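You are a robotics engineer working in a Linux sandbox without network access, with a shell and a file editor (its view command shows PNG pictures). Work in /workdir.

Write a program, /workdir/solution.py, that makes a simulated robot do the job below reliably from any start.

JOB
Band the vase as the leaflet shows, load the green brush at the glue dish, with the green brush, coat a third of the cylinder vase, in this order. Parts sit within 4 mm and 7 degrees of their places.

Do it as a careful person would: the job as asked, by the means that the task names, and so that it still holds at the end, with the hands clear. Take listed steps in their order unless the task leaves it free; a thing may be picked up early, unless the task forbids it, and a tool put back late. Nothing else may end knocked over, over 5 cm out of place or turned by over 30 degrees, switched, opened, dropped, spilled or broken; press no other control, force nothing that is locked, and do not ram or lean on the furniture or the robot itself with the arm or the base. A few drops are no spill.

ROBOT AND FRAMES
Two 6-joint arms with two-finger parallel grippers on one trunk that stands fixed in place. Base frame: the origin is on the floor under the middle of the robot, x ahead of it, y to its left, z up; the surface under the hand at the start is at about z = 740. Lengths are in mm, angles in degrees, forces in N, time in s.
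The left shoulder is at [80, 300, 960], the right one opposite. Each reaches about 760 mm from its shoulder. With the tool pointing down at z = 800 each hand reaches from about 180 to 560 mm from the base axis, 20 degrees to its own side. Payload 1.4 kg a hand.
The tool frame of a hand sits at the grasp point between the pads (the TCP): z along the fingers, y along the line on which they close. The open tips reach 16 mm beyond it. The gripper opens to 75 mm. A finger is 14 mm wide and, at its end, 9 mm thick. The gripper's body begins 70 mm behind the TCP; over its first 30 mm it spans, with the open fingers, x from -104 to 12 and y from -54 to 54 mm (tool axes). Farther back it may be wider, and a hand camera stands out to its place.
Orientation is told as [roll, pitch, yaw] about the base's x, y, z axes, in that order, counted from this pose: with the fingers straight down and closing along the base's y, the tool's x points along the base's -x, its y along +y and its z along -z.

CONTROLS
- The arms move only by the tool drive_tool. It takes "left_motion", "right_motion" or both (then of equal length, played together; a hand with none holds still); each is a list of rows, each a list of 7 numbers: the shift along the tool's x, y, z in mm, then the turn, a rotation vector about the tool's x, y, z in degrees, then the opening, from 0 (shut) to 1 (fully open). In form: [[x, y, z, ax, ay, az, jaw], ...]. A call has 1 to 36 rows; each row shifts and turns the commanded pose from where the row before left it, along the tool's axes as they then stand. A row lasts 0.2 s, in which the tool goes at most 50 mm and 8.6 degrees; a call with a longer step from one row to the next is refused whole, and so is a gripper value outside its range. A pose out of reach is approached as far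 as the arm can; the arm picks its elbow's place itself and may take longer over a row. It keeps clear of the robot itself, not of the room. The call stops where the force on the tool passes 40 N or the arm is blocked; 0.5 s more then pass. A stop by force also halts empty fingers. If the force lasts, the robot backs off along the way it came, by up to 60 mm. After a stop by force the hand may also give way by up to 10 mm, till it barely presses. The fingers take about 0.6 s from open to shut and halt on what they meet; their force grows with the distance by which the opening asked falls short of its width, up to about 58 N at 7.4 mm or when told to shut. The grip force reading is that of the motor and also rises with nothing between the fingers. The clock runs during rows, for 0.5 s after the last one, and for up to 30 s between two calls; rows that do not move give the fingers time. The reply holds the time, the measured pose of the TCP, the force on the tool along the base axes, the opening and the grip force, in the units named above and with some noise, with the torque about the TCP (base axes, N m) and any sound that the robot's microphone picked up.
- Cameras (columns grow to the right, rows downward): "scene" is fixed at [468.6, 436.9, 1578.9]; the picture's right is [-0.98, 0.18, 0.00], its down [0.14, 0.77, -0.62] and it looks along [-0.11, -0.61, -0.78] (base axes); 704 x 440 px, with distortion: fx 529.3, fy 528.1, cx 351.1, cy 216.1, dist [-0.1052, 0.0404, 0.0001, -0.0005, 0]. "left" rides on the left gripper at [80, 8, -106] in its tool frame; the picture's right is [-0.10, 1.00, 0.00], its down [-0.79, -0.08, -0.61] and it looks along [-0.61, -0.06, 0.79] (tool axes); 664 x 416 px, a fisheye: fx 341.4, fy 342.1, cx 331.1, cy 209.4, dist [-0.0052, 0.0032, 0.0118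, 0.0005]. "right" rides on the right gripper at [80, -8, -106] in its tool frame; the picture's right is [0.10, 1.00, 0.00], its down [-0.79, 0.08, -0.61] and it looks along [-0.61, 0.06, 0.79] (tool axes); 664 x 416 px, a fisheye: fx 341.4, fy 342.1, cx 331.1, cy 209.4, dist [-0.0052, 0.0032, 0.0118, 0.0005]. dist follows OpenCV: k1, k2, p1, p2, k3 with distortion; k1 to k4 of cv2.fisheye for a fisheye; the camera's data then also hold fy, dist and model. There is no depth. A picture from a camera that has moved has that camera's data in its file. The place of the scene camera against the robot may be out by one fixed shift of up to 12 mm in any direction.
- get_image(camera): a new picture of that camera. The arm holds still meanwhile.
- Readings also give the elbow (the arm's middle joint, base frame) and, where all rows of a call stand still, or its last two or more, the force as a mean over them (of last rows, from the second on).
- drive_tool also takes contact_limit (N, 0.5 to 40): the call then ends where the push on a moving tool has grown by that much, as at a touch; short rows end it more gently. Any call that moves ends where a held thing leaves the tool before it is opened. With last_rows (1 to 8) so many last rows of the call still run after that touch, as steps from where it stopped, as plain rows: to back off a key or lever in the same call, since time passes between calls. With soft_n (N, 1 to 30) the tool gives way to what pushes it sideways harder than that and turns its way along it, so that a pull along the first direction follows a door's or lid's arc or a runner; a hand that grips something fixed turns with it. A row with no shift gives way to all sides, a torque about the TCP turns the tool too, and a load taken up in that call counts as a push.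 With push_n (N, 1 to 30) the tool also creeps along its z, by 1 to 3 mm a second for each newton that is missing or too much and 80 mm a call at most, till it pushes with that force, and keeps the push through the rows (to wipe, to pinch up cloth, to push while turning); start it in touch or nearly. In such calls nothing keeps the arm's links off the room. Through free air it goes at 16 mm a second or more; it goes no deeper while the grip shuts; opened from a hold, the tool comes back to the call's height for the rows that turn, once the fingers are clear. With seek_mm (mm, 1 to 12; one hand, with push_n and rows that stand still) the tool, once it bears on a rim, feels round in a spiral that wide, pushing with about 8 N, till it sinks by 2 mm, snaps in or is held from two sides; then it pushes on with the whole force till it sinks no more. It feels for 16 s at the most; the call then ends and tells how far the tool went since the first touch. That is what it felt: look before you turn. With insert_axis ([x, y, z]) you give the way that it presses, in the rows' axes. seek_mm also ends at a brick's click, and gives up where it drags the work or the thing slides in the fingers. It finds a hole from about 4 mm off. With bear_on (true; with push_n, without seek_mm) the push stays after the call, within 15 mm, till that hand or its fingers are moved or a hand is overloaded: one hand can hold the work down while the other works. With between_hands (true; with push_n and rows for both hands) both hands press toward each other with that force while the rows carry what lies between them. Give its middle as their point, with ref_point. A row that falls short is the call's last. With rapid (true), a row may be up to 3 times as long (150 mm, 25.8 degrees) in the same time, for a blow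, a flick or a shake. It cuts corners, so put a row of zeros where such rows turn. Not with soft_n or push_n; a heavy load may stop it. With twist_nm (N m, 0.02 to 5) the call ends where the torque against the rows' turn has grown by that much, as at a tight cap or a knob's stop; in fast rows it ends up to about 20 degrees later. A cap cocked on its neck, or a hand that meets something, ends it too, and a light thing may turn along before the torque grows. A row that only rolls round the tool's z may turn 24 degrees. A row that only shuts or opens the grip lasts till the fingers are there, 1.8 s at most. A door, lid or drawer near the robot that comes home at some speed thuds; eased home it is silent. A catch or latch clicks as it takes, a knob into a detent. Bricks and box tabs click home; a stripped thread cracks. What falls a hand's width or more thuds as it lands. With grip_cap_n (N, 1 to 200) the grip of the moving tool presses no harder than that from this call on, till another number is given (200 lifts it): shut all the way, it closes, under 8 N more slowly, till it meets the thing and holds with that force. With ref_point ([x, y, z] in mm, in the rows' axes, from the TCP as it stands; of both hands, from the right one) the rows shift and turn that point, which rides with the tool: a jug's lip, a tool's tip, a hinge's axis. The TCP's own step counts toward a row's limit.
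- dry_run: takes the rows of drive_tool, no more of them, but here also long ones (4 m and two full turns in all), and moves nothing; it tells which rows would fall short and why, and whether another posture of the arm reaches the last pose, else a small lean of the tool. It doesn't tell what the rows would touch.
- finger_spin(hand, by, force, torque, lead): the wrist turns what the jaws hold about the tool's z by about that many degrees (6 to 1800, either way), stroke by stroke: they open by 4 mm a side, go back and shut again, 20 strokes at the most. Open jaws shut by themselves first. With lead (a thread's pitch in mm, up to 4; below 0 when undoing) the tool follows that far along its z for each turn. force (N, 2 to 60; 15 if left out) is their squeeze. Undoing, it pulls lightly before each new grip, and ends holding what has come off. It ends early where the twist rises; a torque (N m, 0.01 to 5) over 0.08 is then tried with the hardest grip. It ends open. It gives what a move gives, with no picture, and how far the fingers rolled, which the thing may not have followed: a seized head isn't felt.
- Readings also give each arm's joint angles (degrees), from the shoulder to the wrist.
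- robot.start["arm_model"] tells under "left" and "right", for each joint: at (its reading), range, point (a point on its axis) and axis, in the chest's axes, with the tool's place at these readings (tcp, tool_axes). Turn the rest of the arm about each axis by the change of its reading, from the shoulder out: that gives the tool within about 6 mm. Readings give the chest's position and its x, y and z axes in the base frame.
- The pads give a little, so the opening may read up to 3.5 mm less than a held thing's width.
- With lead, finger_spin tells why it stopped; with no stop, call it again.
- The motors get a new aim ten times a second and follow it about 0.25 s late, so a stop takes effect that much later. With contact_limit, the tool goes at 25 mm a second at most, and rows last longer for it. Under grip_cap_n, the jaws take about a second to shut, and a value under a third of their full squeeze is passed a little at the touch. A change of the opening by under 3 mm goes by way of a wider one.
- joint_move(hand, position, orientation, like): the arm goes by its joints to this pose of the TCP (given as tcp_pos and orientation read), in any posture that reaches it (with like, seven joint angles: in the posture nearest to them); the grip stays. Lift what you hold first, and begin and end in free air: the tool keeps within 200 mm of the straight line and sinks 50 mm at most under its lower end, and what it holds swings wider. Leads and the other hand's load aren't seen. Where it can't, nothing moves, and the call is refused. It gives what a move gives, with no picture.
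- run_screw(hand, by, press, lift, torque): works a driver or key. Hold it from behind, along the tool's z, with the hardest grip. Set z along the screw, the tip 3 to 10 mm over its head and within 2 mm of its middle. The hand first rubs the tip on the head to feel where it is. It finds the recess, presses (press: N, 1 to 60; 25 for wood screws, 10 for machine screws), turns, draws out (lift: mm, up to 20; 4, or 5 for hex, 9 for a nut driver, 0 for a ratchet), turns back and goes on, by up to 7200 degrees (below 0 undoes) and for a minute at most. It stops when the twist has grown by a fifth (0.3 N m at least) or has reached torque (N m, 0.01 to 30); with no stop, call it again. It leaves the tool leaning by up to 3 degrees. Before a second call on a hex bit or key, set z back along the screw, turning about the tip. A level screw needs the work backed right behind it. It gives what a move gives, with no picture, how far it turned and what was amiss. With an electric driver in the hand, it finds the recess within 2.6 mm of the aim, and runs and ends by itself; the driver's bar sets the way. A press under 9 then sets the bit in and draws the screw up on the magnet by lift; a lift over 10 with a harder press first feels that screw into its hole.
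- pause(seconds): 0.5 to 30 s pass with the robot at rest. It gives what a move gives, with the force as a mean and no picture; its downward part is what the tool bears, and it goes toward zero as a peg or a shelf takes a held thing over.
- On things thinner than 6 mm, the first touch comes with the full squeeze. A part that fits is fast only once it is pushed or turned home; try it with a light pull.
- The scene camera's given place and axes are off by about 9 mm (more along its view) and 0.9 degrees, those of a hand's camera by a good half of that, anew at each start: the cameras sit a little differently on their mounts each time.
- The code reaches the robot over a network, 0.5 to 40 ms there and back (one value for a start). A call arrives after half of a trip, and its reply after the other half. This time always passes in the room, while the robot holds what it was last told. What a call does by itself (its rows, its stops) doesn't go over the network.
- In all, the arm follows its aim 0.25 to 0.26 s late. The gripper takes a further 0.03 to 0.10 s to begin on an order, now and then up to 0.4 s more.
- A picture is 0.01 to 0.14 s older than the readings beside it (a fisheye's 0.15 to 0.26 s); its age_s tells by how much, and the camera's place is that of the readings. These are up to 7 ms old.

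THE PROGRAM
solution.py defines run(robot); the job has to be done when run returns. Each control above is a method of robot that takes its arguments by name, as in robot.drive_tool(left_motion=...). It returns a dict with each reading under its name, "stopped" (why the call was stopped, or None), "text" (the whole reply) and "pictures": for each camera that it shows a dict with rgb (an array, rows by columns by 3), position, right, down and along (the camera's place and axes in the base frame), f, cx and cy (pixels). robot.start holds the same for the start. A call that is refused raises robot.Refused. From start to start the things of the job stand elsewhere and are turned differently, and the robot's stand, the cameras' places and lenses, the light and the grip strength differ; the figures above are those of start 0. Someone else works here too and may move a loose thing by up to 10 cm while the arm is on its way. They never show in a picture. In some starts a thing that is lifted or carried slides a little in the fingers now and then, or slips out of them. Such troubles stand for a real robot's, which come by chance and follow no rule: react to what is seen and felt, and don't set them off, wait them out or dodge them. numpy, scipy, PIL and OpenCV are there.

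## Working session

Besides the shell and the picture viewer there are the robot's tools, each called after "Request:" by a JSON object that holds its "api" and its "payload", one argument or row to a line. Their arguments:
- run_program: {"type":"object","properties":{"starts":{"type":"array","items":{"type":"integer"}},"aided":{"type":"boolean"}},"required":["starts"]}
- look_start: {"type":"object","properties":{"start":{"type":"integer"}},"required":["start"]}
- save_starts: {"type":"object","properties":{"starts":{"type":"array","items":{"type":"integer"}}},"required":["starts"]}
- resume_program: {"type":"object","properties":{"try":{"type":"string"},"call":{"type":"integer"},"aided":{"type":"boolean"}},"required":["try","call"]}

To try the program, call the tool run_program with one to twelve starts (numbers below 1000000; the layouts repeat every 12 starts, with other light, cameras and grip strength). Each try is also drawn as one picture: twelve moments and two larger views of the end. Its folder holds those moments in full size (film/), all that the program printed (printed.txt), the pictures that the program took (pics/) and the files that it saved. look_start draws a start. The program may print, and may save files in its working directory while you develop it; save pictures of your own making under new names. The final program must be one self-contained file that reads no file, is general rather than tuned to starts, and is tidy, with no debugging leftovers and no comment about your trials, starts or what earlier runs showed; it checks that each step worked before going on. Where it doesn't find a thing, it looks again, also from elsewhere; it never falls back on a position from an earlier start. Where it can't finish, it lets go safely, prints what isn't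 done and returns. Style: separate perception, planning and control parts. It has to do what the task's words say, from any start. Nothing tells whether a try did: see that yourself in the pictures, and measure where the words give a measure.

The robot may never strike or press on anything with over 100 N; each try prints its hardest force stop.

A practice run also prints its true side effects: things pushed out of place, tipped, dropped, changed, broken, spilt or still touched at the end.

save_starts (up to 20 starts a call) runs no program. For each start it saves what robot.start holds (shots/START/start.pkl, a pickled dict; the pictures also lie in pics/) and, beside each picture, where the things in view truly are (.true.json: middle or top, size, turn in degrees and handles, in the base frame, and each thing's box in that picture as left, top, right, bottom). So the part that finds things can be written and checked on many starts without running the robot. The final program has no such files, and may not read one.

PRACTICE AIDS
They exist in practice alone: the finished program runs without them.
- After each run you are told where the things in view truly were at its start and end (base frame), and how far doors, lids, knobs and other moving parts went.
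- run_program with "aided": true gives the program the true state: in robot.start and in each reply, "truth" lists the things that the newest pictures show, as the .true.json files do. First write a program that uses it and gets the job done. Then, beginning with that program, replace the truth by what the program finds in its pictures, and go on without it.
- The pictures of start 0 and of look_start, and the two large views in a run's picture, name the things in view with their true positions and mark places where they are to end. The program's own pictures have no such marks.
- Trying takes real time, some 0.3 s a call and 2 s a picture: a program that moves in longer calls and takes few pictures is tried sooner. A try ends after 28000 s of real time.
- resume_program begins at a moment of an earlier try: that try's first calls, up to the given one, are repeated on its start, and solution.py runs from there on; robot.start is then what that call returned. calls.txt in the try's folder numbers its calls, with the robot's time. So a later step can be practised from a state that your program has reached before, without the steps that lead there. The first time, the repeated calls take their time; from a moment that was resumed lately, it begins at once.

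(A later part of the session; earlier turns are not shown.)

```bash
cd /workdir; cat src/50_room.py src/52_plans.py src/65_hands.py
```

```text
# ======================================================================================
# Planning: what is in the way, and ways around it
# ======================================================================================

TABLE = block((-2000, -2000, 0), (2000, 2000, TABLE_Z))
TRUNK = [block((-300, -410, 858), (163, 410, 897)), block((-300, -200, 0), (110, 200, 860)), block((-150, -60, 890), (40, 60, 1700)),
         *(drum(58, 890, 1015).at(flat_pose(65, 300 * side, 0)) for side in (-1, 1))]
SELF_MARGIN, SELF_COMFORT = 12.0, 44.0


def ball_distance(points, balls):
    squares = dot(points, points)[..., None] - 2 * points @ balls[:, :3].T + dot(balls[:, :3], balls[:, :3])
    return (np.sqrt(np.abs(squares)) - balls[:, 3]).min(-1)


@dataclass
class Space:
    """The room as one arm finds it. `on_tool` is balls in its tool frame, `other_arm` balls in the base frame,
    and `shunned` the postures in which the arm has lately met with a setback."""
    calibration: Calibration
    hand: str
    on_tool: np.ndarray
    ground: list
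    solids: list
    other_arm: np.ndarray
    shunned: list

    def joints_for(self, tool, slack=0.0):
        return self.calibration.joints_for(self.hand, tool, slack=slack)

    def tool_at(self, joints):
        return self.calibration.frames(self.hand, joints)[..., 6, :, :]

    def balls_at(self, joints):
        return body_balls(self.calibration.frames(self.hand, joints), self.on_tool)

    def gaps(self, joints, grace=0.0):
        """The least gaps to the room and to the robot, for one posture or an array of them. Small parts may be nearer the ground by `grace`."""
        balls = self.balls_at(joints)
        centres, radii = balls[..., :3], balls[..., 3]
        room = [solid.distance(centres) + grace * (radii < 9.5) for solid in self.ground] + [solid.distance(centres) for solid in self.solids]
        robot, free = ball_distance(centres, self.other_arm), len(ARM_BALLS[1]) + len(ARM_BALLS[2])
        robot[..., free:] = np.min([robot[..., free:]] + [solid.distance(centres[..., free:, :]) for solid in TRUNK], axis=0)
        return (np.min(room, axis=0) - radii).min(-1), (robot - radii).min(-1)

    def clearance(self, joints):
        """The least gap to anything, less the margin that the robot keeps to itself."""
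        room, robot = self.gaps(joints)
        return np.minimum(room, robot - SELF_MARGIN)

    def setbacks_near(self, postures):
        return sum(np.any(joint_travel(postures - joints) < 10) for joints in self.shunned)

    def effort(self, tools, least_gap=4.0, grace=0.0):
        """How awkward some poses of the tool are together: infinite where one is out of reach or too near something."""
        postures = []
        for tool in tools:
            postures.append(self.joints_for(tool))
            if postures[-1] is None:
                return math.inf
        postures = np.array(postures)
        room, robot = (gaps.min() for gaps in self.gaps(postures, grace))
        if room < least_gap or robot < SELF_MARGIN:
            return math.inf
        cramped = np.maximum((8, 8, 25, 10, 12, 8) - joint_margins(postures).min(0), 0).sum()
        twisted = np.abs(postures[:, 4:] - JOINT_ZERO[4:]).mean(0) @ (2, 1)
        return max(22 - room, 0) + 1.3 * max(SELF_COMFORT - robot, 0) + 0.6 * cramped + 0.04 * twisted + 25 * self.setbacks_near(postures)

    def in_sight(self, eye, point):
        """Whether nothing stands between an eye and the surroundings of a point."""
        sight = np.linspace(eye, point + 75 * unit(eye - point), 14)
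        gaps = [solid.distance(sight) for solid in self.solids + TRUNK if solid.opaque] + [ball_distance(sight, self.other_arm)]
        return np.min(gaps) > 15

    def line(self, start, tool, slack=1.5):
        """Postures that take the tool straight from a posture to a pose, or None."""
        origin = self.tool_at(start)
        step = difference(tool, origin)
        count = math.ceil(max(length(step[:3]) / 12, length(step[3:]) / 4, 1))
        path = [start] + [self.joints_for(blend(origin, tool, k / count), slack) for k in range(1, count + 1)]
        return None if any(joints is None for joints in path) else np.array(path)

    def is_clear(self, corners, margin):
        """Whether a way keeps its margin, which may shrink toward ends that are themselves near something."""
        path = spaced(np.array(corners), 1.5)
        gaps = self.clearance(path)
        travel = np.r_[0, np.cumsum(joint_travel(np.diff(path, axis=0)))]
        needed = np.minimum(gaps[0] - 1.5 + 0.7 * travel, gaps[-1] - 1.5 + 0.7 * (travel[-1] - travel))
        return bool(np.all(gaps >= np.minimum(needed, margin)))

    def route(self, start, goal):
        """A short clear way between two postures, with a smaller margin only where it must be; or None."""
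        rng = np.random.default_rng(0)
        for margin, scatter in itertools.product((22, 15, 9), (8, 16, 30)):
            if self.is_clear([start, goal], margin):
                return spaced(np.array([start, goal]), 2.0)
            shares = np.sort(rng.uniform(0, 1, (150, 2, 1)), axis=1)
            bends = rng.normal(0, scatter, (150, 1, 6)) + rng.normal(0, scatter / 2, (150, 2, 6)) + scatter * UPWARD
            stops = np.clip(start + (goal - start) * shares + bends, JOINT_LOW, JOINT_HIGH)
            ways = [np.array([start, *pair, goal]) for pair in stops[self.clearance(stops).min(1) > margin]]
            for way in sorted(ways, key=lambda w: joint_travel(np.diff(w, axis=0)).sum())[:40]:
                if self.is_clear(way, margin):
                    return spaced(way, 2.0)
        return None


UPWARD = np.array([0, -0.7, -0.2, 0.3, 0, 0])


def joint_travel(change):
    """How far a change of posture moves the hand, counted in degrees of the shoulder."""
    return np.linalg.norm(change * np.array([1, 1, 1, 0.6, 0.5, 0.3]), axis=-1)


def spaced(corners, spacing):
    """Postures at even steps along a way that is given by its corners."""
    legs = [np.linspace(a, b, math.ceil(joint_travel(b - a) / spacing + 1e-6) + 1)[1:] for a, b in zip(corners, corners[1:])]
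    return np.vstack([corners[:1], *legs])


# ======================================================================================
# Planning: where to look from
# ======================================================================================

def bearing_from(hand, point):
    return heading(np.asarray(point) - (60, 300 * SIDE[hand], 0))


def viewpoints(space, point, distance, elevation, bearing=None, leeway=math.inf):
    """Postures from which the hand's camera has a point in plain view, those nearest to the wish first and shunned ones last."""
    mount = space.calibration.mount[space.hand]
    aim = mount[:3, :3] @ turn(15 * X) @ Z
    ahead = bearing_from(space.hand, point)
    bearing = ahead if bearing is None else bearing
    options = itertools.product(ahead + np.arange(-100, 101, 12.5), range(-30, 70, 8), (1.0, 1.2, 1.45, 1.8))
    options = [(abs(wrap(yaw - bearing)) * 0.6 + abs(67 - tilt - elevation) + 60 * (farther - 1), yaw, tilt, farther) for yaw, tilt, farther in options]
    shunned = []
    for _, yaw, tilt, farther in sorted(option for option in options if option[0] < leeway):
        rotation = tool_rotation(yaw, tilt)
        eye = point - rotation @ aim * distance * farther
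        joints = space.joints_for(pose(rotation, eye - rotation @ mount[:3, 3]))
        if joints is not None and np.all(joint_margins(joints) > (3, 3, 18, 3, 3, 3)) and space.clearance(joints) > 25 and space.in_sight(eye, point):
            if space.setbacks_near(joints):
                shunned.append(joints)
            else:
                yield joints
    yield from shunned


def parking_pose(hand):
    return pose(tool_rotation(0), (275, 320 * SIDE[hand], 985))


def lookouts(board, near=None):
    """The rounds of a search, each a list of looks: hand, point, distance and elevation."""
    rounds = [(("right", 0, 0, 380, 55), ("right", 170, -20, 330, 75), ("left", 0, 0, 380, 55), ("left", -250, 0, 330, 55)),
              (("left", -120, -90, 300, 70), ("left", -330, 110, 300, 45), ("right", 220, 90, 300, 60)),
              (("right", -120, 100, 330, 45), ("right", 260, -90, 300, 80), ("left", 120, -110, 330, 60))]
    if near is not None:
        yield [(hand, near, 320, 55) for hand in HANDS]
    for looks in rounds:
        yield [(hand, carry(board, (x, y, 0)), distance, elevation) for hand, x, y, distance, elevation in looks]


# ======================================================================================
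# Control: both arms and the cameras
# ======================================================================================

class Worker:
    """Looks, and moves the arms through the scene."""

    def __init__(self, robot):
        self.robot, self.scene = robot, Scene()
        self.calibration = self.scene.calibration
        listeners = []
        self.arms = {hand: Arm(robot, hand, listeners) for hand in HANDS}

    def tool(self, hand):
        return self.calibration.tool(self.arms[hand].posture)

    def missing(self):
        held = [arm.held for arm in self.arms.values()]
        return [kind for kind in KINDS if kind not in self.scene.places and kind not in held]

    def on_tool(self, hand):
        arm = self.arms[hand]
        held = [] if arm.held is None else [carry_balls(arm.in_hand, arm.held.balls)]
        return np.vstack([hand_balls(hand, arm.opening), *held])

    def space(self, hand, without=()):
        other = OTHER[hand]
        other_arm = body_balls(self.calibration.frames(other, self.arms[other].joints), self.on_tool(other))
        solids = self.scene.solids(without) + self.scene.unexplored(self.missing())
        return Space(self.calibration, hand, self.on_tool(hand), self.scene.ground(), solids, other_arm, self.arms[hand].shunned)

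    def empty_space(self, hand, without=(), opening=FULL_OPENING):
        """The room for a hand that is open and empty, once the other one is parked."""
        other = OTHER[hand]
        parked = body_balls(link_frames(other, solve_joints(other, parking_pose(other))), hand_balls(other, FULL_OPENING))
        return replace(self.space(hand, without), on_tool=hand_balls(hand, opening), other_arm=parked)

    def view_of(self, picture, camera):
        """A picture, placed as well as is known, with the robot's own body marked in it."""
        view = View(picture)
        view.posture = self.arms[camera].posture if camera in HANDS else None
        view.pose = self.calibration.camera(view)[0]
        for hand, arm in self.arms.items():
            if hand == camera:
                for hull in gripper_hulls(hand, arm.opening):
                    view.hide(carry(self.tool(hand), hull))
            else:
                view.hide_behind_balls(body_balls(self.calibration.frames(hand, arm.joints), hand_balls(hand, arm.opening)))
        view.hide_behind_boxes([solid for solid in TRUNK if not solid.round])
        return view

    def look(self, camera, learn=True):
        """A new view. What it shows of the board improves the calibration, unless that is to hold still."""
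        view = self.view_of(self.robot.get_image(camera=camera)["pictures"][camera], camera)
        if learn and self.calibration.board_settled:
            self.calibration.learn(view)
        return view

    def try_go(self, hand, postures):
        """Go to the first of some postures to which there is a clear way."""
        space = self.space(hand)
        for joints in itertools.islice(postures, 5):
            path = None if joints is None else space.route(self.arms[hand].angles, joints)
            if path is not None:
                self.arms[hand].follow(path)
                return True
        return False

    def go(self, hand, tool):
        if not self.try_go(hand, [self.calibration.joints_for(hand, tool, slack=1.5)]):
            raise Setback(f"there is no clear way for the {hand} hand")

    def slide(self, hand, tool, speed=50.0, free=True):
        """Move the tool in a straight line, to one pose or through several."""
        path, space = [self.arms[hand].angles], self.space(hand)
        for corner in np.reshape(tool, (-1, 4, 4)):
            leg = space.line(path[-1], corner, 3)
            if leg is None:
                raise Setback(f"the {hand} hand cannot reach that far")
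            path.extend(leg[1:])
        self.arms[hand].follow(np.array(path), speed, free)

    def reach(self, hand, tool):
        """Slide to a pose, and once more if the joints have stuck short of it."""
        for speed, free, good_enough in ((40, True, 3.2), (20, False, 9.0)):
            self.slide(hand, tool, speed, free)
            if length(difference(self.tool(hand), tool)[:3]) < good_enough:
                return
        raise Setback(f"something holds the {hand} hand back")

    def withdraw(self, hand, distance):
        """Draw a hand back along its fingers, as far as it can up to a distance."""
        space, arm = self.space(hand), self.arms[hand]
        for share in (1.0, 0.7, 0.4):
            path = space.line(arm.angles, backed_off(self.tool(hand), share * distance))
            if path is not None and space.clearance(path[-1]) > min(space.clearance(path[0]), 5):
                return arm.follow(path, 80)

    def back_out(self, hand):
        """Take a hand that is near something straight away from it. A part may be on its seat, so it only goes up."""
        space, arm, tool = self.space(hand), self.arms[hand], self.tool(hand)
        gap = space.clearance(arm.angles)
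        ways = [Z] if arm.held in (PEDESTAL, *SEATS) else [-tool[:3, 2], Z]
        for way, distance in itertools.product(ways, (90, 130, 50)):
            path = space.line(arm.angles, shifted(tool, distance * way))
            if gap < 20 and path is not None and space.clearance(path[-1]) > max(gap + 3, -5 if arm.held else -math.inf):
                return arm.follow(path, 70)

    def is_parked(self, hand):
        return length(difference(self.tool(hand), parking_pose(hand))[:3]) < 25

    def park(self, hand):
        if not self.is_parked(hand):
            self.go(hand, parking_pose(hand))

    def park_both(self):
        """Park the hands in whichever order leaves them a way."""
        with contextlib.suppress(Setback):
            self.park("left")
        self.park("right")
        self.park("left")

    def look_at(self, hand, point, distance, elevation):
        """A view of a point from about this distance and height, or None where the hand cannot get one."""
        return self.look(hand) if self.try_go(hand, viewpoints(self.space(hand), point, distance, elevation)) else None

    def descent(self, hand, point):
        """How a point on the tool moves per degree of each joint, and per mm that the shoulder alone lowers it."""
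        slopes = joint_jacobian(self.calibration.frames(hand, self.arms[hand].joints), point)[:3]
        return slopes, slopes[:, SHOULDER] / -slopes[2, SHOULDER]

    def nudge(self, hand, point, shift, within):
        """Shift a point on the tool sideways, by tenths of a mm, counted across the way that it will descend."""
        arm = self.arms[hand]
        on_tool, goal = local(self.tool(hand), point), point + shift
        slopes, downward = self.descent(hand, point)
        across = np.c_[np.eye(2), downward[:2]]
        pairs = ([3, 4], [2, 4], [3, 0], [2, 0])
        joints = next((pair for pair in pairs if np.linalg.svd(across @ slopes[:, pair])[1][-1] > 1.3), pairs[-1])
        trim = np.zeros(2)
        for _ in range(3):
            miss = across @ (goal - carry(self.tool(hand), on_tool))
            if length(miss) < within:
                break
            angles = arm.angles[joints] + np.linalg.solve(across @ slopes[:, joints], miss)
            arm.wiggle(joints, angles + trim)
            trim += 0.6 * (angles - arm.angles[joints])

    def lower(self, hand, point, distance):
        """Lower a point on the tool by the shoulder alone, till it is there or meets something. Tells how far it went."""
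        on_tool, travel = local(self.tool(hand), point), 0.0
        for _ in range(3):
            self.arms[hand].turn_shoulder((travel - distance) / self.descent(hand, point)[0][2, SHOULDER])
            before, travel = travel, point[2] - carry(self.tool(hand), on_tool)[2]
            if (distance - travel) * np.sign(distance) < 3 or abs(travel - before) < 1.5:
                break
        return travel
```

```bash
cd /workdir; cat src/56_brushwork.py src/90_run.py
```

```text
# ======================================================================================
# Planning: how to hold the brush, dip it and stroke with it
# ======================================================================================

PAINTER, HELPER = "left", "right"
PEN_TILT, PEN_STATION = 80.0, -62.0
END_ON_SPREAD = (1.5, 1.0, 0.0, 1.5, 3.0, 2.0)


def pen_grasps():
    """The painter's grasps: near the handle's end, with the brush nearly along the fingers and its flat face toward them."""
    poses = [pose(turn((PEN_TILT - 180) * Y) @ turn(roll * X), -3 * X) @ pose(position=-PEN_STATION * X) for roll in (90, -90)]
    return [Grasp(in_hand, (3.5, 11.0), 0.0, 40.0, PAINTER, 70.0, END_ON_SPREAD, True) for in_hand in poses]


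def sits_as_pen(in_hand, opening):
    """Whether the handle still lies between the pads about as it was taken. One that has wandered far soon falls."""
    along, across, middle = in_hand[:3, 0], in_hand[:3, 1], in_hand[:3, 3]
    at_pads = middle + (8 - middle[2]) / along[2] * along
    pivot = heading((along[2], -along[0])) - (90 - PEN_TILT)
    return opening > 5.7 and -12 < at_pads[0] < 5 and -8 < pivot < 10 and abs(across[1]) < math.sin(50 * RAD)


def sunk_fingers(board, tool, opening, margin):
    """How far the fingertips are under the ground, which is the board's top within a margin around it, and how low they reach."""
    finger = FINGER_CORNERS + opening / 2 * Y
    corners = carry(tool, np.vstack([finger, finger * (1, -1, 1)]))
    ground = np.where(beyond_board(board, corners)[0] < margin, BOARD_Z, TABLE_Z)
    return max((ground - corners[:, 2]).max(), 0), corners[:, 2].min()


CENTRED = [(34.0, 0, 4), (25.0, 0, 4), (19.0, 0, 4)]
OFF_CENTRE = [(25.0, side * aside, margin) for side in (-1, 1) for aside, margin in ((6, 4), (8.5, 3), (9.5, 1))]


def cross_grasps(scene, hand, place, space_for, ways=CENTRED + OFF_CENTRE, count=8):
    """The few easiest grasps across its handle with which a hand can take the brush from a place.

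    Each way is an opening, how far aside of the handle it is centred, and the margin kept to the board's edge."""
    board, options, grasps = scene.calibration.board, [], []
    for (opening, aside, margin), station, flip, tilt in itertools.product(ways, (10, 22, -2, 32, -18, -35), (180, 0), (-8, 5, 18, 30, 42, 54)):
        rotation, handle = tool_rotation(heading(place[:3, 0]) + flip, tilt), carry(place, station * X)
        handle[2] = max(handle[2], on_ground(board, handle[None])[0, 2] + HANDLE_RADIUS)
        tool = pose(rotation, handle + rotation @ (0, aside, -4))
        rise, lowest = sunk_fingers(board, tool, opening, margin)
        if handle[2] - (lowest + rise) > 3.5:
            dislike = (34 - opening) / 1.5 + abs(aside) + 6 * (4 - margin) + abs(station - 12) / 4 + abs(tilt - 15) / 8 + 3 * (flip == 0)
            options.append(Grasp(inverse(shifted(tool, max(rise - 1.5, 0) * Z)) @ place, (6.0, 14.0), dislike, opening, hand))
    spaces = {opening: space_for(hand, [BRUSH], opening) for opening, _, _ in ways}
    for grasp in sorted(options, key=lambda grasp: grasp.dislike):
        if len(grasps) == count and grasp.dislike > grasps[-1].dislike:
            break
        tool = place @ inverse(grasp.in_hand)
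        grasp.dislike += spaces[grasp.opening].effort([tool, backed_off(tool, 60), shifted(tool, LIFT * Z)], grace=FINGER_GRACE)
        if grasp.dislike < math.inf:
            grasps = sorted([*grasps, grasp], key=lambda grasp: grasp.dislike)[:count]
    return grasps


def brush_places(scene, home=None):
    """Places to lay the brush: at its home or beside that, on its rests, and on free parts of the board."""
    board = scene.calibration.board

    def room_at(place):
        points = carry(place, BRUSH.balls[:, :3])
        level = np.ptp(on_ground(board, points)[:, 2]) == 0
        return level * min(solid.distance(points).min() for solid in scene.solids([BRUSH]))

    def lying_at(points, yaws):
        return list(lying(on_ground(board, points) + HANDLE_RADIUS * Z, yaws))

    places = []
    if home is not None:
        beside = home[:3, 3] + np.outer((15, -15, 30, -30), np.cross(Z, home[:3, 0]))
        places += [home] + [place for place in lying_at(beside, [heading(home[:3, 0])]) if room_at(place) > 15]
    places += [spun(board @ BRUSH_ON_RESTS, yaw) for yaw in (0, 180)]
    free = lying_at(carry(board, level_grid((-140, -70), (141, 71), 35.0, 0).reshape(-1, 3)), np.arange(0, 360, 30))
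    free = [place for place in free if room_at(place) > 25 and reach_from(HELPER, place[:3, 3]) < 520]
    return places + sorted(free, key=lambda place: -min(room_at(place), 70) + length(place[:3, 3] - board[:3, 3]) / 10)[:24]


def unrolled(brush, up):
    """The brush's frame, turned about its length till its z is as near to a direction as can be."""
    along = brush[:3, 0]
    across = unit(np.cross(up, along))
    return pose(np.c_[along, across, np.cross(along, across)], brush[:3, 3])


def laying_pose(in_hand, place):
    """The tool's pose that holds the brush along a place, with the fingers leaning to neither side."""
    return unrolled(place, Z) @ inverse(unrolled(in_hand, -Z - X))


def plan_laying(space, in_hand, opening, places):
    """The brush's pose from which a hand can let it go onto the first of some places; or None.

    Where the hand has no room to hold it flat, its bristles touch down first."""
    tip = pose(position=BRUSH_TIP * X)
    for slope, place in itertools.product((0, 20, 28), places):
        brush = unrolled(place, Z) @ tip @ pose(turn(slope * Y), slope / 3 * Z) @ inverse(tip)
        rise = max(sunk_fingers(space.calibration.board, laying_pose(in_hand, brush), opening, 4)[0] - 1.5, 0)
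        tool = laying_pose(in_hand, shifted(brush, rise * Z))
        if rise < 6 and space.effort([tool, backed_off(tool, 60), shifted(tool, LIFT * Z)], grace=FINGER_GRACE) < math.inf:
            return shifted(brush, rise * Z)
    return None


def drop_risk(board, brush):
    """How bad it would be if the brush slipped out at a pose: it should fall no great way, and well inside the table's near edge."""
    _, inward, height = local(board, brush[:3, 3])
    return height / 15 + max(-30 - inward, 0) / 3


def plan_handover(held, grasps, space_for):
    """A pose of the brush at which it can pass from one grasp to one of some others, and that one; or None."""
    spaces = {hand: space_for(hand, [BRUSH], 12) for hand in HANDS}
    board, rng, options = spaces[PAINTER].calibration.board, np.random.default_rng(0), []
    for grasp in itertools.islice(itertools.cycle(grasps), 6000):
        yaw, slope, roll, *place = rng.uniform((-110, -20, -180, -300, -130, 60), (20, 50, 180, 100, 80, 300))
        frame = pose(turn(yaw * Z) @ turn(slope * Y) @ turn(roll * X), carry(board, place))
        margin = 20.0
        for each, share in itertools.product((held, grasp), (0, 1)):
            if margin > 5:
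                joints = solve_joints(each.hand, backed_off(frame @ inverse(each.in_hand), share * each.stand_off))
                margin = min(margin, 0 if joints is None else joint_margins(joints).min())
        if margin > 5 and min(solid.distance(carry(frame, BRUSH.balls[:, :3])).min() for solid in spaces[PAINTER].solids + spaces[PAINTER].ground) > 40:
            options.append((drop_risk(board, frame) - margin, frame, grasp))

    def effort(frame, grasp):
        total = grasp.dislike + drop_risk(board, frame)
        for one, other in ((held, grasp), (grasp, held)):
            joints, tool = spaces[other.hand].joints_for(frame @ inverse(other.in_hand)), frame @ inverse(one.in_hand)
            if joints is None or total == math.inf:
                return math.inf
            space = replace(spaces[one.hand], on_tool=hand_balls(one.hand, one.opening), other_arm=spaces[other.hand].balls_at(joints))
            total += space.effort([tool, backed_off(tool, one.stand_off)], least_gap=18)
        return total

    efforts = [(effort(*option[1:]), *option[1:]) for option in sorted(options, key=lambda option: option[0])[:300]]
    least, frame, grasp = min(efforts, key=lambda entry: entry[0], default=(math.inf, None, None))
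    return (frame, grasp) if least < math.inf else None


def tip_frame(in_hand):
    """The frame of the brush's tip in the painter's tool frame: x along the brush, z up the bristles' width."""
    width = in_hand[:3, 1]
    return unrolled(in_hand @ pose(position=BRUSH_TIP * X), width * np.sign(-width[0]))


def pointing(tip, yaw, slope, roll=0.0):
    return pose(turn(yaw * Z) @ turn(slope * Y) @ turn(roll * X), tip)


def brush_space(space, in_hand):
    """The painter's room where the bristles are meant to touch."""
    return replace(space, on_tool=np.vstack([hand_balls(PAINTER, 8), carry_balls(in_hand, BRUSH.balls[:-3])]))


def plan_showing(painter, helper, in_hand):
    """A pose of the brush's tip, and the helper's posture from which its camera faces the flat of the bristles; or None."""
    board, options = painter.calibration.board, []
    for x, y, z, yaw, slope in itertools.product(range(-220, 61, 70), (-70, 0, 70), (110, 170, 230, 290), range(-84, -11, 18), (12, 26)):
        tip = pointing(carry(board, (x, y, z)), yaw, slope)
        options.append((drop_risk(board, tip @ pose(position=-BRUSH_TIP * X)) + painter.effort([tip @ inverse(tip_frame(in_hand))], 30), tip))
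    for _, tip in sorted((option for option in options if option[0] < math.inf), key=lambda option: option[0]):
        space = replace(helper, other_arm=painter.balls_at(painter.joints_for(tip @ inverse(tip_frame(in_hand)))))
        for joints in viewpoints(space, carry(tip, -70 * X), 250, 18, heading(tip[:3, 1]), leeway=16):
            eye = (helper.tool_at(joints) @ helper.calibration.mount[HELPER])[:3, 3]
            sights = np.linspace(eye, carry(tip, np.outer(range(0, -221, -20), X)), 20)
            if min(solid.distance(sights).min() for solid in helper.solids) > 10 and not helper.setbacks_near(joints):
                return tip, joints
    return None


DISH_FLOOR, ABOVE_DISH = 2.0, 45.0
BRUSH_PROFILE = np.vstack([np.linspace((0, 0, -10), (-28, 0, -10), 5), np.linspace((-35, 0, -8.6), (-62, 0, -4.8), 5),
                           np.linspace((-72, 0, -5.5), (-130, 0, -5.5), 6), [(0, 0, 10)]])


def room_in_dish(points):
    """How far points in the dish's frame are from its wall: inside of it or above it."""
    beyond = np.abs(points[:, :2]) - (GLUE_HALF - GLUE_CORNER)
    inside = GLUE_CORNER - np.linalg.norm(np.maximum(beyond, 0), axis=1) - np.minimum(beyond.max(1), 0)
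    return np.maximum(inside - 4, points[:, 2] - DISH_HEIGHT).min()


def plan_dip(space, in_hand, dish):
    """The pose of the brush's tip, in the dish's frame, with its lower corner on the floor; or None."""
    space = replace(space, solids=[solid for solid in space.solids if solid.distance(carry(dish, 10 * Z)) > 0])
    options = []
    for swing, slope in itertools.product(range(-60, 61, 10), range(22, 63, 5)):
        yaw = bearing_from(PAINTER, dish[:3, 3]) + swing - heading(dish[:3, 0])
        corners = [pointing(along * direction(yaw) + DISH_FLOOR * Z, yaw, slope) for along in range(-10, 41, 5)]
        tip = max((corner @ pose(position=BRUSH_HALF_WIDTH * Z) for corner in corners), key=lambda tip: room_in_dish(carry(tip, BRUSH_PROFILE)))
        room = room_in_dish(carry(tip, BRUSH_PROFILE))
        if room > 1:
            tool = dish @ tip @ inverse(tip_frame(in_hand))
            options.append((brush_space(space, in_hand).effort([tool, shifted(tool, ABOVE_DISH * Z)]) + 3 * max(9 - room, 0) + slope / 10, tip))
    least, tip = min(options, key=lambda option: option[0], default=(math.inf, None))
    return tip if least < math.inf else None


STRIPE = 12
STROKE_TOP, STROKE_BOTTOM = 120.0, 42.0
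ANGLES_OF_ATTACK = [*itertools.product((14, 25, 36), (8, 18, 30, 42)), (50, 8), (50, 18)]
SKID = 0.3


@dataclass
class Stroke:
    """A stripe down the vase between its bands. The brush meets the glass at the grazing angle, whose sign tells from which side."""
    azimuth: float
    grazing: float
    slope: float
    effort: float = math.inf

    def tool(self, in_hand, vase, height, gap, back=0.0):
        """The tool's pose with the tip at a height on the vase and a gap from it, drawn back from there along the brush.

        The tip's edge lies along the glass, with its upper and its lower end pressed a little harder from stripe to stripe.
        Pressed on, the tip skids some way round the vase, so it is aimed short of its stripe."""
        aim = self.azimuth - SKID * self.grazing
        tip = carry(vase, height * Z) + (VASE.radius + gap) * direction(aim)
        yaw = aim + math.copysign(90, self.grazing) + self.grazing
        roll = math.atan(math.sin(self.slope * RAD) * math.tan(self.grazing * RAD)) / RAD + (4 if self.azimuth // STRIPE % 2 else -4)
        return pointing(tip, yaw, self.slope, roll) @ pose(position=-back * X) @ inverse(tip_frame(in_hand))

    def pressing(self, in_hand, vase, height, harder):
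        """The tool's pose that presses the tip on. High up the vase gives way; lower down the wrist has to, which it does sideways."""
        sideways = 1 + 4.5 * (STROKE_TOP - height) / (STROKE_TOP - STROKE_BOTTOM) + harder
        return self.tool(in_hand, vase, height, -4 - sideways, sideways * abs(math.sin(self.grazing * RAD)))

    def way_out(self, in_hand, vase, height):
        return [self.tool(in_hand, vase, height, 10), self.tool(in_hand, vase, height, 18, 45)]


def plan_stroke(space, in_hand, vase, azimuth):
    """The easiest stroke down a stripe; its effort is infinite where there is none."""
    space, strokes = brush_space(space, in_hand), []
    for (grazing, slope), side in itertools.product(ANGLES_OF_ATTACK, (-1, 1)):
        stroke = Stroke(azimuth, side * grazing, slope)
        ends = [stroke.tool(in_hand, vase, height, gap, back) for gap, back in ((-10, 0), (18, 45)) for height in (STROKE_TOP, STROKE_BOTTOM)]
        stroke.effort = space.effort(ends, least_gap=8) + max(25 - grazing, 3 * (grazing - 25)) / 6 + slope / 5
        strokes.append(stroke)
    return min(strokes, key=lambda stroke: stroke.effort)


def plan_sweep(space, in_hand, vase, offset):
    """The azimuths of the stripes that the brush can reach, in their order round the vase from the side that faces away from the painter."""
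    far_side = bearing_from(PAINTER, vase[:3, 3]) // STRIPE * STRIPE + offset
    return [azimuth for azimuth in far_side + np.arange(0, 360, STRIPE) if plan_stroke(space, in_hand, vase, azimuth).effort < math.inf]


# ======================================================================================
# The job: its steps in their order
# ======================================================================================

MOST_SETBACKS = 25


class Job(Painter):
    def __init__(self, robot):
        super().__init__(robot)
        self.inspected, self.setbacks = False, 0

    def steps(self):
        """Each step's name, whether it is done, and what does it."""
        scene, coat, tower = self.scene, self.coat, self.scene.tower()
        standing = VASE in tower or PEDESTAL in tower and is_good_site(scene, scene.places[PEDESTAL])
        yield "find the things", not self.missing(), self.locate
        yield "stand the pedestal within reach", standing, lambda: self.build(self.move, PEDESTAL)
        for kind in SEATS:
            yield f"seat the {kind.name}", kind in tower, lambda kind=kind: self.build(self.seat, kind)
        yield "take the brush", coat.finished or self.ready_to_paint(), self.take_brush
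        yield "see how much glue has gone on", coat.strokes_left > 0 or not coat.unreckoned, self.reckon
        yield "see that the brush has taken up glue", coat.finished or not coat.dipped, self.check_load
        yield "see how the brush sits in the fingers", coat.finished or self.grip_is_known(), self.examine
        yield "load the brush", coat.finished or coat.strokes_left > 0, self.dip
        yield "coat a third of the vase", coat.finished, self.brush_stripe
        yield "put the brush back", self.holder_of(BRUSH) is None, self.put_brush_back
        yield "check the banded vase", self.inspected, self.inspect

    def build(self, action, kind):
        """Do a step of the assembly, which needs free hands."""
        self.inspected = False
        self.put_away(keep=kind if kind is not PEDESTAL else None)
        action(kind)

    def put_away(self, keep=None):
        for hand, arm in self.arms.items():
            if arm.held is BRUSH:
                self.put_brush_back()
            elif arm.held not in (None, keep):
                self.set_down(hand, free_sites(self.scene, arm.held, self.tool(hand))[:30:3])

    def inspect(self):
        """See that the vase and its bands still sit as they should."""
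        self.park_both()
        views = [self.look_at(HELPER, VASE.middle(self.scene.places[VASE]), 280, 25) or self.look("scene")]
        self.confirm(views, PEDESTAL)
        for kind in (WIDE_BAND, LIPPED_BAND):
            if not self.scene.check_seat(views, kind):
                raise Setback(f"the {kind.name} does not sit in its place")
        self.inspected = True

    def recover(self):
        """After a setback: note what has left the fingers, and get the hands clear."""
        for hand, arm in self.arms.items():
            arm.shunned.append(arm.goal)
            with contextlib.suppress(Setback):
                arm.wait()
            if arm.held is not None and not arm.grasp.holds_at(arm.opening):
                self.scene.lose(arm.held, self.tool(hand) @ arm.in_hand)
                arm.held = None
            self.scene.places.pop(arm.held, None)
        for hand, arm in self.arms.items():
            with contextlib.suppress(Setback):
                if arm.held is None and arm.jaw == 0:
                    arm.grip(arm.grasp.opening)
                self.back_out(hand)

    def attempt(self, name, action):
        """Do a step and tell whether it has worked."""
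        try:
            action()
        except Setback as setback:
            print(f"Setback in '{name}': {setback}.")
            self.setbacks += 1
            self.recover()
            return False
        return True

    def work(self):
        """Do the first step that is not done, again and again. After three setbacks in a row, what is held is taken afresh."""
        while self.setbacks < MOST_SETBACKS:
            name, action = next(((name, action) for name, done, action in self.steps() if not done), (None, None))
            if action is None:
                break
            if not self.attempt(name, action):
                if len(self.arms[PAINTER].shunned) % 3 == 0:
                    self.attempt("free the hands", self.put_away)
            elif action != self.locate:
                for arm in self.arms.values():
                    arm.shunned.clear()
        self.finish()

    def finish(self):
        """Let go of what is still held, get the hands clear and say how the job stands."""
        undone = [name for name, done, _ in self.steps() if not done]
        for name, action in (("free the hands", self.put_away), ("get the hands clear", self.park_both)):
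            if not any(self.attempt(name, action) for _ in range(6)):
                undone.append(name)
        if not undone and self.coat.share < 1 / 3:
            undone.append("coat a third of the vase")
        print("Not done: " + "; ".join(undone) + "." if undone else "The vase is banded and coated, and the brush is back.")
        print(f"By the glue that has left the bristles, about {self.coat.share:.0%} of the vase is coated.")


def run(robot):
    job = Job(robot)
    job.begin()
    job.work()
```

```bash
cd /workdir; cat tools/t_pass.py tools/t_close.py tools/dips.py; cat exp/debug.py; cat tools/mk.sh tools/lg.sh
```

```text
exec(open('/workdir/tools/show.py').read().split("if __name__")[0])
import re
def swing_of(a, b): return wrap(heading(b[[0, 2], 0]) - heading(a[[0, 2], 0]))
for folder in sorted(sum((glob.glob(f'/workdir/runs/{r}*') for r in sys.argv[1:]), [])):
    ns = [(int(m.group(1)), m.group(2)) for m in re.finditer(r'confirm \(V(\d+)\) brush arr\(6, 6\) = (\w+)', open(folder + '/log.txt').read())]
    if not ns: continue
    print(os.path.basename(folder))
    for v, (n, ok) in zip(views_of(os.path.basename(folder), [n for n, _ in ns]), ns):
        giver = OTHER[v.cam]; H = v.shot['held'][giver][1]; tool = v.shot['tools'][giver]; spread = PASSING_SPREAD[giver]
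        angles = list(range(-45, 46, 9))
        ms = [align_thing([v], BRUSH, {**v.places, BRUSH: g}, spread_about(tool, spread, g)) for g in (tool @ pose(turn(a * Y)) @ H for a in angles)]
        b = max(ms, key=lambda m: m.evidence); z = ms[5]
        t = pick_truth(v.truths, 'brush'); B = pick_truth(v.truths, 'board'); dy = heading(v.cal.board[:3, 0]) - B['yaw']
        ye = lambda P: wrap(heading(P[:3, 0]) - dy - t['yaw'])
        print(f"  V{n} giver {giver[0]} {ok:5} zero s{z.support:.2f} e{z.evidence:.0f} n{z.seen} sw{swing_of(H, inverse(tool) @ z.pose):.0f} yawerr {ye(z.pose):.0f} | best s{b.support:.2f} e{b.evidence:.0f} n{b.seen} sw{swing_of(H, inverse(tool) @ b.pose):.0f} yawerr {ye(b.pose):.0f} shift {(inverse(tool) @ b.pose)[:3, 3] - H[:3, 3]} |", ' '.join(f'{m.evidence:.0f}' for m in ms), flush=True)
exec(open('/workdir/tools/show.py').read().split("if __name__")[0])
import re
runs = sys.argv[1:]
for folder in sorted(sum((glob.glob(f'/workdir/runs/{r}*') for r in runs), [])):
    ns = [(int(m.group(1)), m.group(2)) for m in re.finditer(r'confirm \(V(\d+)\) vase \[4[^=]*= (\w+)', open(folder + '/log.txt').read())]
    if not ns: continue
    out = []
    for v, (n, ok) in zip(views_of(os.path.basename(folder), [n for n, _ in ns]), ns):
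        group = [PEDESTAL, VASE, WIDE_BAND, LIPPED_BAND]
        m = align([v], shape_among(group, v.places), v.places[PEDESTAL], CLOSE_UP_SPREAD, 500)
        out.append(f'{n}:{m.support:.2f}/{m.seen}/{length(difference(m.pose, v.places[PEDESTAL])[:3]):.0f}' + ('' if ok == 'True' else '*'))
    print(os.path.basename(folder), ' '.join(out), flush=True)
import re,glob,sys,numpy as np
np.set_printoptions(precision=1,suppress=True,linewidth=200)
for f in sorted(glob.glob(f'/workdir/runs/{sys.argv[1]}_*/log.txt')):
    L=[l for l in open(f) if not re.match(r' *\d+ +[\d.]+ +\. ',l)]
    for i,l in enumerate(L):
        if '> dip' in l:
            B=[]
            for x in L[i+1:i+24]:
                if '> ' in x[:18] and x.split()[2]=='>': break
                B.append(x)
            t=''.join(B)
            d=re.findall(r'glue dish (?:None )?= (\w+) <?([-\d.]+)?,?([-\d.]+)?',t); e=re.findall(r'slide left \((.*)\).*err \[(.*?)\] q (\[.*\])',t); p=re.search(r'plan_dip = (.*)',t)
            g=re.findall(r'go left <(.*?) .*err \[(.*?)\]',t)
            tints=re.findall(r'refill.* ([-\d.]+) = (\w+)',''.join(L[i:i+60]))[:1]
            if len(d)>1 and e:
                mv=np.array(d[1][1:],float)-np.array(d[0][1:],float) if d[1][0]=='True' else 'lost'
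                zs=[float(z) for z in re.findall(r',([-\d.]+) t',e[0][0])]
                print(f[-10:-8],l.split()[0].rjust(4),p.group(1)[:30].ljust(30),'depth',round(zs[0]-zs[-1]-34,1),'err',np.array(e[0][1].split(),float),e[0][2],'moved',mv,tints)


# ---------------------------------------------------------------- debugging harness
import pickle, copyreg, os, time, functools, traceback
np.set_printoptions(precision=2, suppress=True, linewidth=220)
RESUME = None; PEEK = False; STOP_AFTER = None
class _P(pickle.Pickler):
    def persistent_id(s, o):
        if isinstance(o, Kind): return 'K' + o.name
        if isinstance(o, Logged): return 'robot'
        if isinstance(o, type) and o.__module__ == Job.__module__: return 'C' + o.__name__
def dump(o, f):
    with open(f, 'wb') as h: _P(h).dump(o)
class Logged:
    def __init__(s, robot): s.robot = robot; s.start = robot.start; s.Refused = robot.Refused; s.count = 0; s.t = 0; s.truth = {}; s.last = robot.start; s.pics = 0
    def __getattr__(s, name):
        def call(**kw):
            r = getattr(s.robot, name)(**kw); s.count += 1; s.t = r.get('time_s', s.t); s.last = r
            for t in r.get('truth') or []: s.truth[t['name']] = t
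            if r.get('stopped'): log('STOP', r['stopped'])
            if 'out of reach' in r.get('text', ''): log('SHORT', ' | '.join(l for l in r['text'].splitlines() if not l.startswith(('left_', 'right_', 'chest'))))
            if name == 'drive_tool' and any(w in r.get('text', '') for w in ('thud', 'sound', 'click')): log('SOUND', [l for l in r['text'].splitlines() if 'thud' in l or 'sound' in l])
            return r
        return call
import json; MOVES = open('moves.jsonl', 'w')
R = None; DEPTH = [0]; SHOTS = []; LOG = open('log.txt', 'w')
def brief(v):
    if isinstance(v, Kind): return v.name
    if isinstance(v, Stroke): return f'S{v.azimuth}/{v.grazing}/{v.slope}'
    if isinstance(v, Match): return f'M({brief(v.pose)} s{v.support:.2f} n{v.seen})'
    if isinstance(v, View): return f'V{getattr(v, "n", "")}'
    if isinstance(v, np.ndarray) and v.shape == (4, 4): return f'<{v[0,3]:.1f},{v[1,3]:.1f},{v[2,3]:.1f} t{min(tilt_of(v), 180 - tilt_of(v)):.1f} y{heading(v[:3,0]):.0f}>'
    if isinstance(v, np.ndarray): return str(v) if v.size <= 8 else f'arr{v.shape}'
    if isinstance(v, float): return f'{v:.2f}'
    if isinstance(v, (list, tuple)): return '(' + ' '.join(map(brief, v[:8])) + ')'
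    if isinstance(v, dict): return '{' + ' '.join(f'{brief(k)}:{brief(x)}' for k, x in v.items()) + '}'
    if isinstance(v, (str, int, bool, type(None), np.bool_)): return str(v)
    if isinstance(v, Grasp): return f'Grasp({v.hand} tilt{180 - tilt_of(v.in_hand):.0f} {v.in_hand[:3,3]} off{v.stand_off:.0f} open{v.opening:.0f})'
    return type(v).__name__
def log(*a): print(f'{R.count:4d} {R.t:6.1f} ' + ' ' * DEPTH[0] + ' '.join(map(brief, a)), file=LOG, flush=True)
def trace(owner, name, enter=False, after=None, args=True):
    f = getattr(owner, name) if not isinstance(owner, dict) else owner[name]
    @functools.wraps(f)
    def g(*a, **k):
        shown = [x for x in a if not isinstance(x, (Worker, Scene, Approach, Space))] if args else []
        if enter: log('>', name, *shown)
        DEPTH[0] += 1; t = time.process_time()
        try: r = f(*a, **k)
        finally: DEPTH[0] -= 1
        t = time.process_time() - t
        if not enter or r is not None: log(name, *([] if enter else shown), '=', r, *(after(*a) if after else []), *([f'cpu{t:.1f}'] if t > 1 and not enter else []))
        return r
    owner.__setitem__(name, g) if isinstance(owner, dict) else setattr(owner, name, g)
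def truth_of(*names):
    return [f"{k.split()[0][:4]}:{t['centre']}t{t['tilt']}" for k, t in R.truth.items() if any(n in k for n in names)]
_look = Worker.look
def look(self, camera, learn=True):
    v = _look(self, camera, learn); v.n = len(SHOTS)
    SHOTS.append(dict(n=R.count, cam=camera, pose=v.pose, postures={h: vars(a.posture) for h, a in self.arms.items()}, tools={h: self.tool(h) for h in HANDS}, truth=R.last.get('truth'), label='',
                      places={k.name: p for k, p in self.scene.places.items()}, held={h: (a.held.name, a.in_hand) for h, a in self.arms.items() if a.held}, board=self.calibration.board))
    log('look', camera, v, *(truth_of(*[a.held.name.split()[0] if a.held is not VASE else 'cylinder' for a in self.arms.values() if a.held], 'cylinder', 'pedestal') if R.truth and not learn else []))
    return v
Worker.look = look
_learn = Calibration.learn
def learn(self, view):
    ok = _learn(self, view)
    if not ok: log('  (board not matched)')
    return ok
Calibration.learn = learn
def install():
    for n in ('locate', 'take', 'seat', 'set_down', 'recover', 'line_up', 'watch', 'withdraw', 'release', 'begin', 'close_on', 'hand_over', 'check_load', 'pass_to_helper', 'examine', 'dip', 'brush_stripe', 'put_brush_back', 'inspect', 'insert', 'back_out', 'take_brush', 'move', 'pick_up_brush', 'lay_brush', 'put_away') + tuple(globals().get('MORE', ())):
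        if hasattr(Job, n): trace(Job, n, enter=True)
    for n in ('go', 'slide'): trace(Worker, n, after=lambda s, h, T, *a: ['err', difference(s.tool(h), np.reshape(T, (-1, 4, 4))[-1]), 'q', s.arms[h].joints.round()])
    trace(Worker, 'nudge'); trace(Worker, 'lower'); trace(Arm, 'grip', after=lambda s, *a: [s.opening])
    trace(Scene, 'find', after=lambda s, *a: [s.places]); trace(Scene, 'check_seat', after=lambda s, v, k, *a: [s.places.get(k)]); trace(Scene, 'in_hand'); trace(Approach, 'measure')
    trace(Calibration, 'settle_board', after=lambda s, *a: [s.board]); trace(Scene, 'confirm', after=lambda s, v, k, *a: [s.places.get(k)]); trace(Calibration, 'find_mount', after=lambda s, *a: [s.mount_support], args=False)
    g = globals()
    for n in ('search', 'plan_grasp', 'find_board', 'plan_handover', 'plan_dip', 'bristle_tint', 'plan_sweep', 'plan_showing', 'plan_laying', 'cross_grasps', 'slip_between') + tuple(g.get('MORE_FUNCTIONS', ())):
        if n != 'best_arrival': trace(g, n, args=False)
    _press = Painter.press_at
    def press_at(self, stroke, height, way):
        r = _press(self, stroke, height, way); p = local(self.scene.places[VASE], self.tip(self.tool('left'))[:3, 3])
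        log('PRESS', stroke.azimuth, stroke.grazing, stroke.slope, height, 'sunk', VASE.radius - length(p[:2]), 'z', p[2], 'az', heading(self.tip(self.tool('left'))[:3, 3] - self.scene.places[VASE][:3, 3]) % 360)
        if PEEK:
            self.look('left', learn=False); b, v = (next(t for k, t in R.truth.items() if n in k) for n in ('green', 'cylinder'))
            along = self.tip(self.tool('left'))[:3, 0]; tip = np.array(b['centre']) + 106 * (direction(b['yaw']) * length(along[:2]) + along[2] * Z) - v['centre']
            log('TRUE', f"az {heading(tip) % 360:.0f} r {length(tip[:2]):.1f} z {tip[2] + 72.5:.0f} vase yaw {v['yaw']} tilt {v['tilt']} own az {(heading(tip) - v['yaw']) % 360:.0f} graze {wrap(b['yaw'] - heading(tip)):.0f}")
        return r
    Painter.press_at = press_at
    trace(Coat, 'reckon', after=lambda s, *a: [vars(s)]); trace(Coat, 'refill', after=lambda s, *a: [vars(s)])
    _tint = g['bristle_tint']
    def tint(view, brush):
        log('RAW', view.sample(view.rgb, view.project(carry(brush, box_points(range(86, 102), range(-5, 6), [0])))).mean(0) * view.white, view.white); return _tint(view, brush)
    g['bristle_tint'] = tint
    _follow = Arm.follow
    def follow(self, path, speed=210.0, free=True):
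        b, x = self.bias, self.extra_friction; turning = self.timed(path, speed)[1][-1]; _follow(self, path, speed, free)
        print(json.dumps(dict(n=R.count, hand=self.hand, speed=speed, free=free, held=self.held and self.held.name, **{k: np.round(v, 3).tolist() for k, v in dict(start=path[0], goal=path[-1], got=self.joints, side=self.side, turning=turning, bias=b, extra=x, command=self.command).items()})), file=MOVES, flush=True)
    Arm.follow = follow
    _align_thing = align_thing
    def at(views, kind, *a, **k):
        m = _align_thing(views, kind, *a, **k); log('.', views, kind, m); return m
    g['align_thing'] = at
    _steps = Job.steps
    def steps(self):
        save(self); dump(self, f'state_{R.count}.pkl'); log('== state saved')
        if STOP_AFTER and STOP_AFTER(self): raise RuntimeError('stop')
        yield from _steps(self)
    Job.steps = steps
def save(job): pickle.dump((SHOTS, [], job.calibration.__dict__), open('shots.pkl', 'wb'))
def load_job(path):
    class U(pickle.Unpickler):
        def persistent_load(s, p): return R if p == 'robot' else globals()[p[1:]] if p[0] == 'C' else next(k for k in KINDS if k.name == p[1:])
    return U(open(path, 'rb')).load()
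def upgrade(job):
    if not hasattr(job.scene, 'seated'):
        job.scene.seated = {k for k in SEATS}
        for k, seat in SEATS.items(): job.scene.places[k] = job.scene.places[seat.base] @ pose(position=seat.rest * Z)
    if 'sweeps' not in vars(getattr(job, 'coat', job)): job.coat = Coat()
    for k, v in dict(coat=Coat(), brush_home=None, showing=None, examined_opening=None, dip_height=3.0, regrips=0, setbacks=0, inspected=False).items(): vars(job).setdefault(k, v)
    vars(job.coat).setdefault('spent', None); vars(job.coat).setdefault('dipped', False)
    for a in job.arms.values():
        vars(a).setdefault('goal', a.joints); vars(a).setdefault('shunned', [])
        g = a.grasp
        if g is not None and 'widths' not in vars(g):
            g.for_painting = g.hand == 'left' and g.opening == 40
            g.widths = (3.5, 11.0) if g.for_painting else (6.0, 14.0) if a.held is BRUSH else (g.width - 3.5, g.width + 3.5)
            if g.for_painting: g.spread = END_ON_SPREAD
_print = print
def run(robot):
    global R, print
    R = Logged(robot); install()
    def print(*a, **k):
        if 'file' not in k: log('PRINT', *a)
        _print(*a, **k)
    job = None
    try:
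        if RESUME:
            job = load_job(RESUME); upgrade(job); R.count = int(RESUME.split('_')[-1][:-4])
        else:
            job = Job(R); job.begin()
        job.work()
    except Exception:
        log(traceback.format_exc()); _print(traceback.format_exc()[-700:])
    finally:
        if job: save(job); log('END', job.scene.places); _print('sim time', R.t, 'calls', R.count, 'pics', len(SHOTS), 'cpu', round(time.process_time()))
#!/bin/bash
# mk.sh 'python lines to append'  -> debug solution.py
cd /workdir; printf '%s\n' "$@" > /tmp/extra.py; python tools/build.py exp/debug.py /tmp/extra.py && python -m pyflakes solution.py 2>/dev/null | head; python -c "compile(open('/workdir/solution.py').read(), 's', 'exec')"
#!/bin/bash
# lg.sh RUN from to [width] : log lines of calls from..to without the match lines
awk -v a=$2 -v b=$3 '$1>=a && $1<=b' /workdir/runs/$1*/log.txt | grep -v "state saved" | { if [ -z "$ALL" ]; then grep -v "^ *[0-9]* *[0-9.]* *\. "; else cat; fi; } | cut -c1-${4:-230}
```

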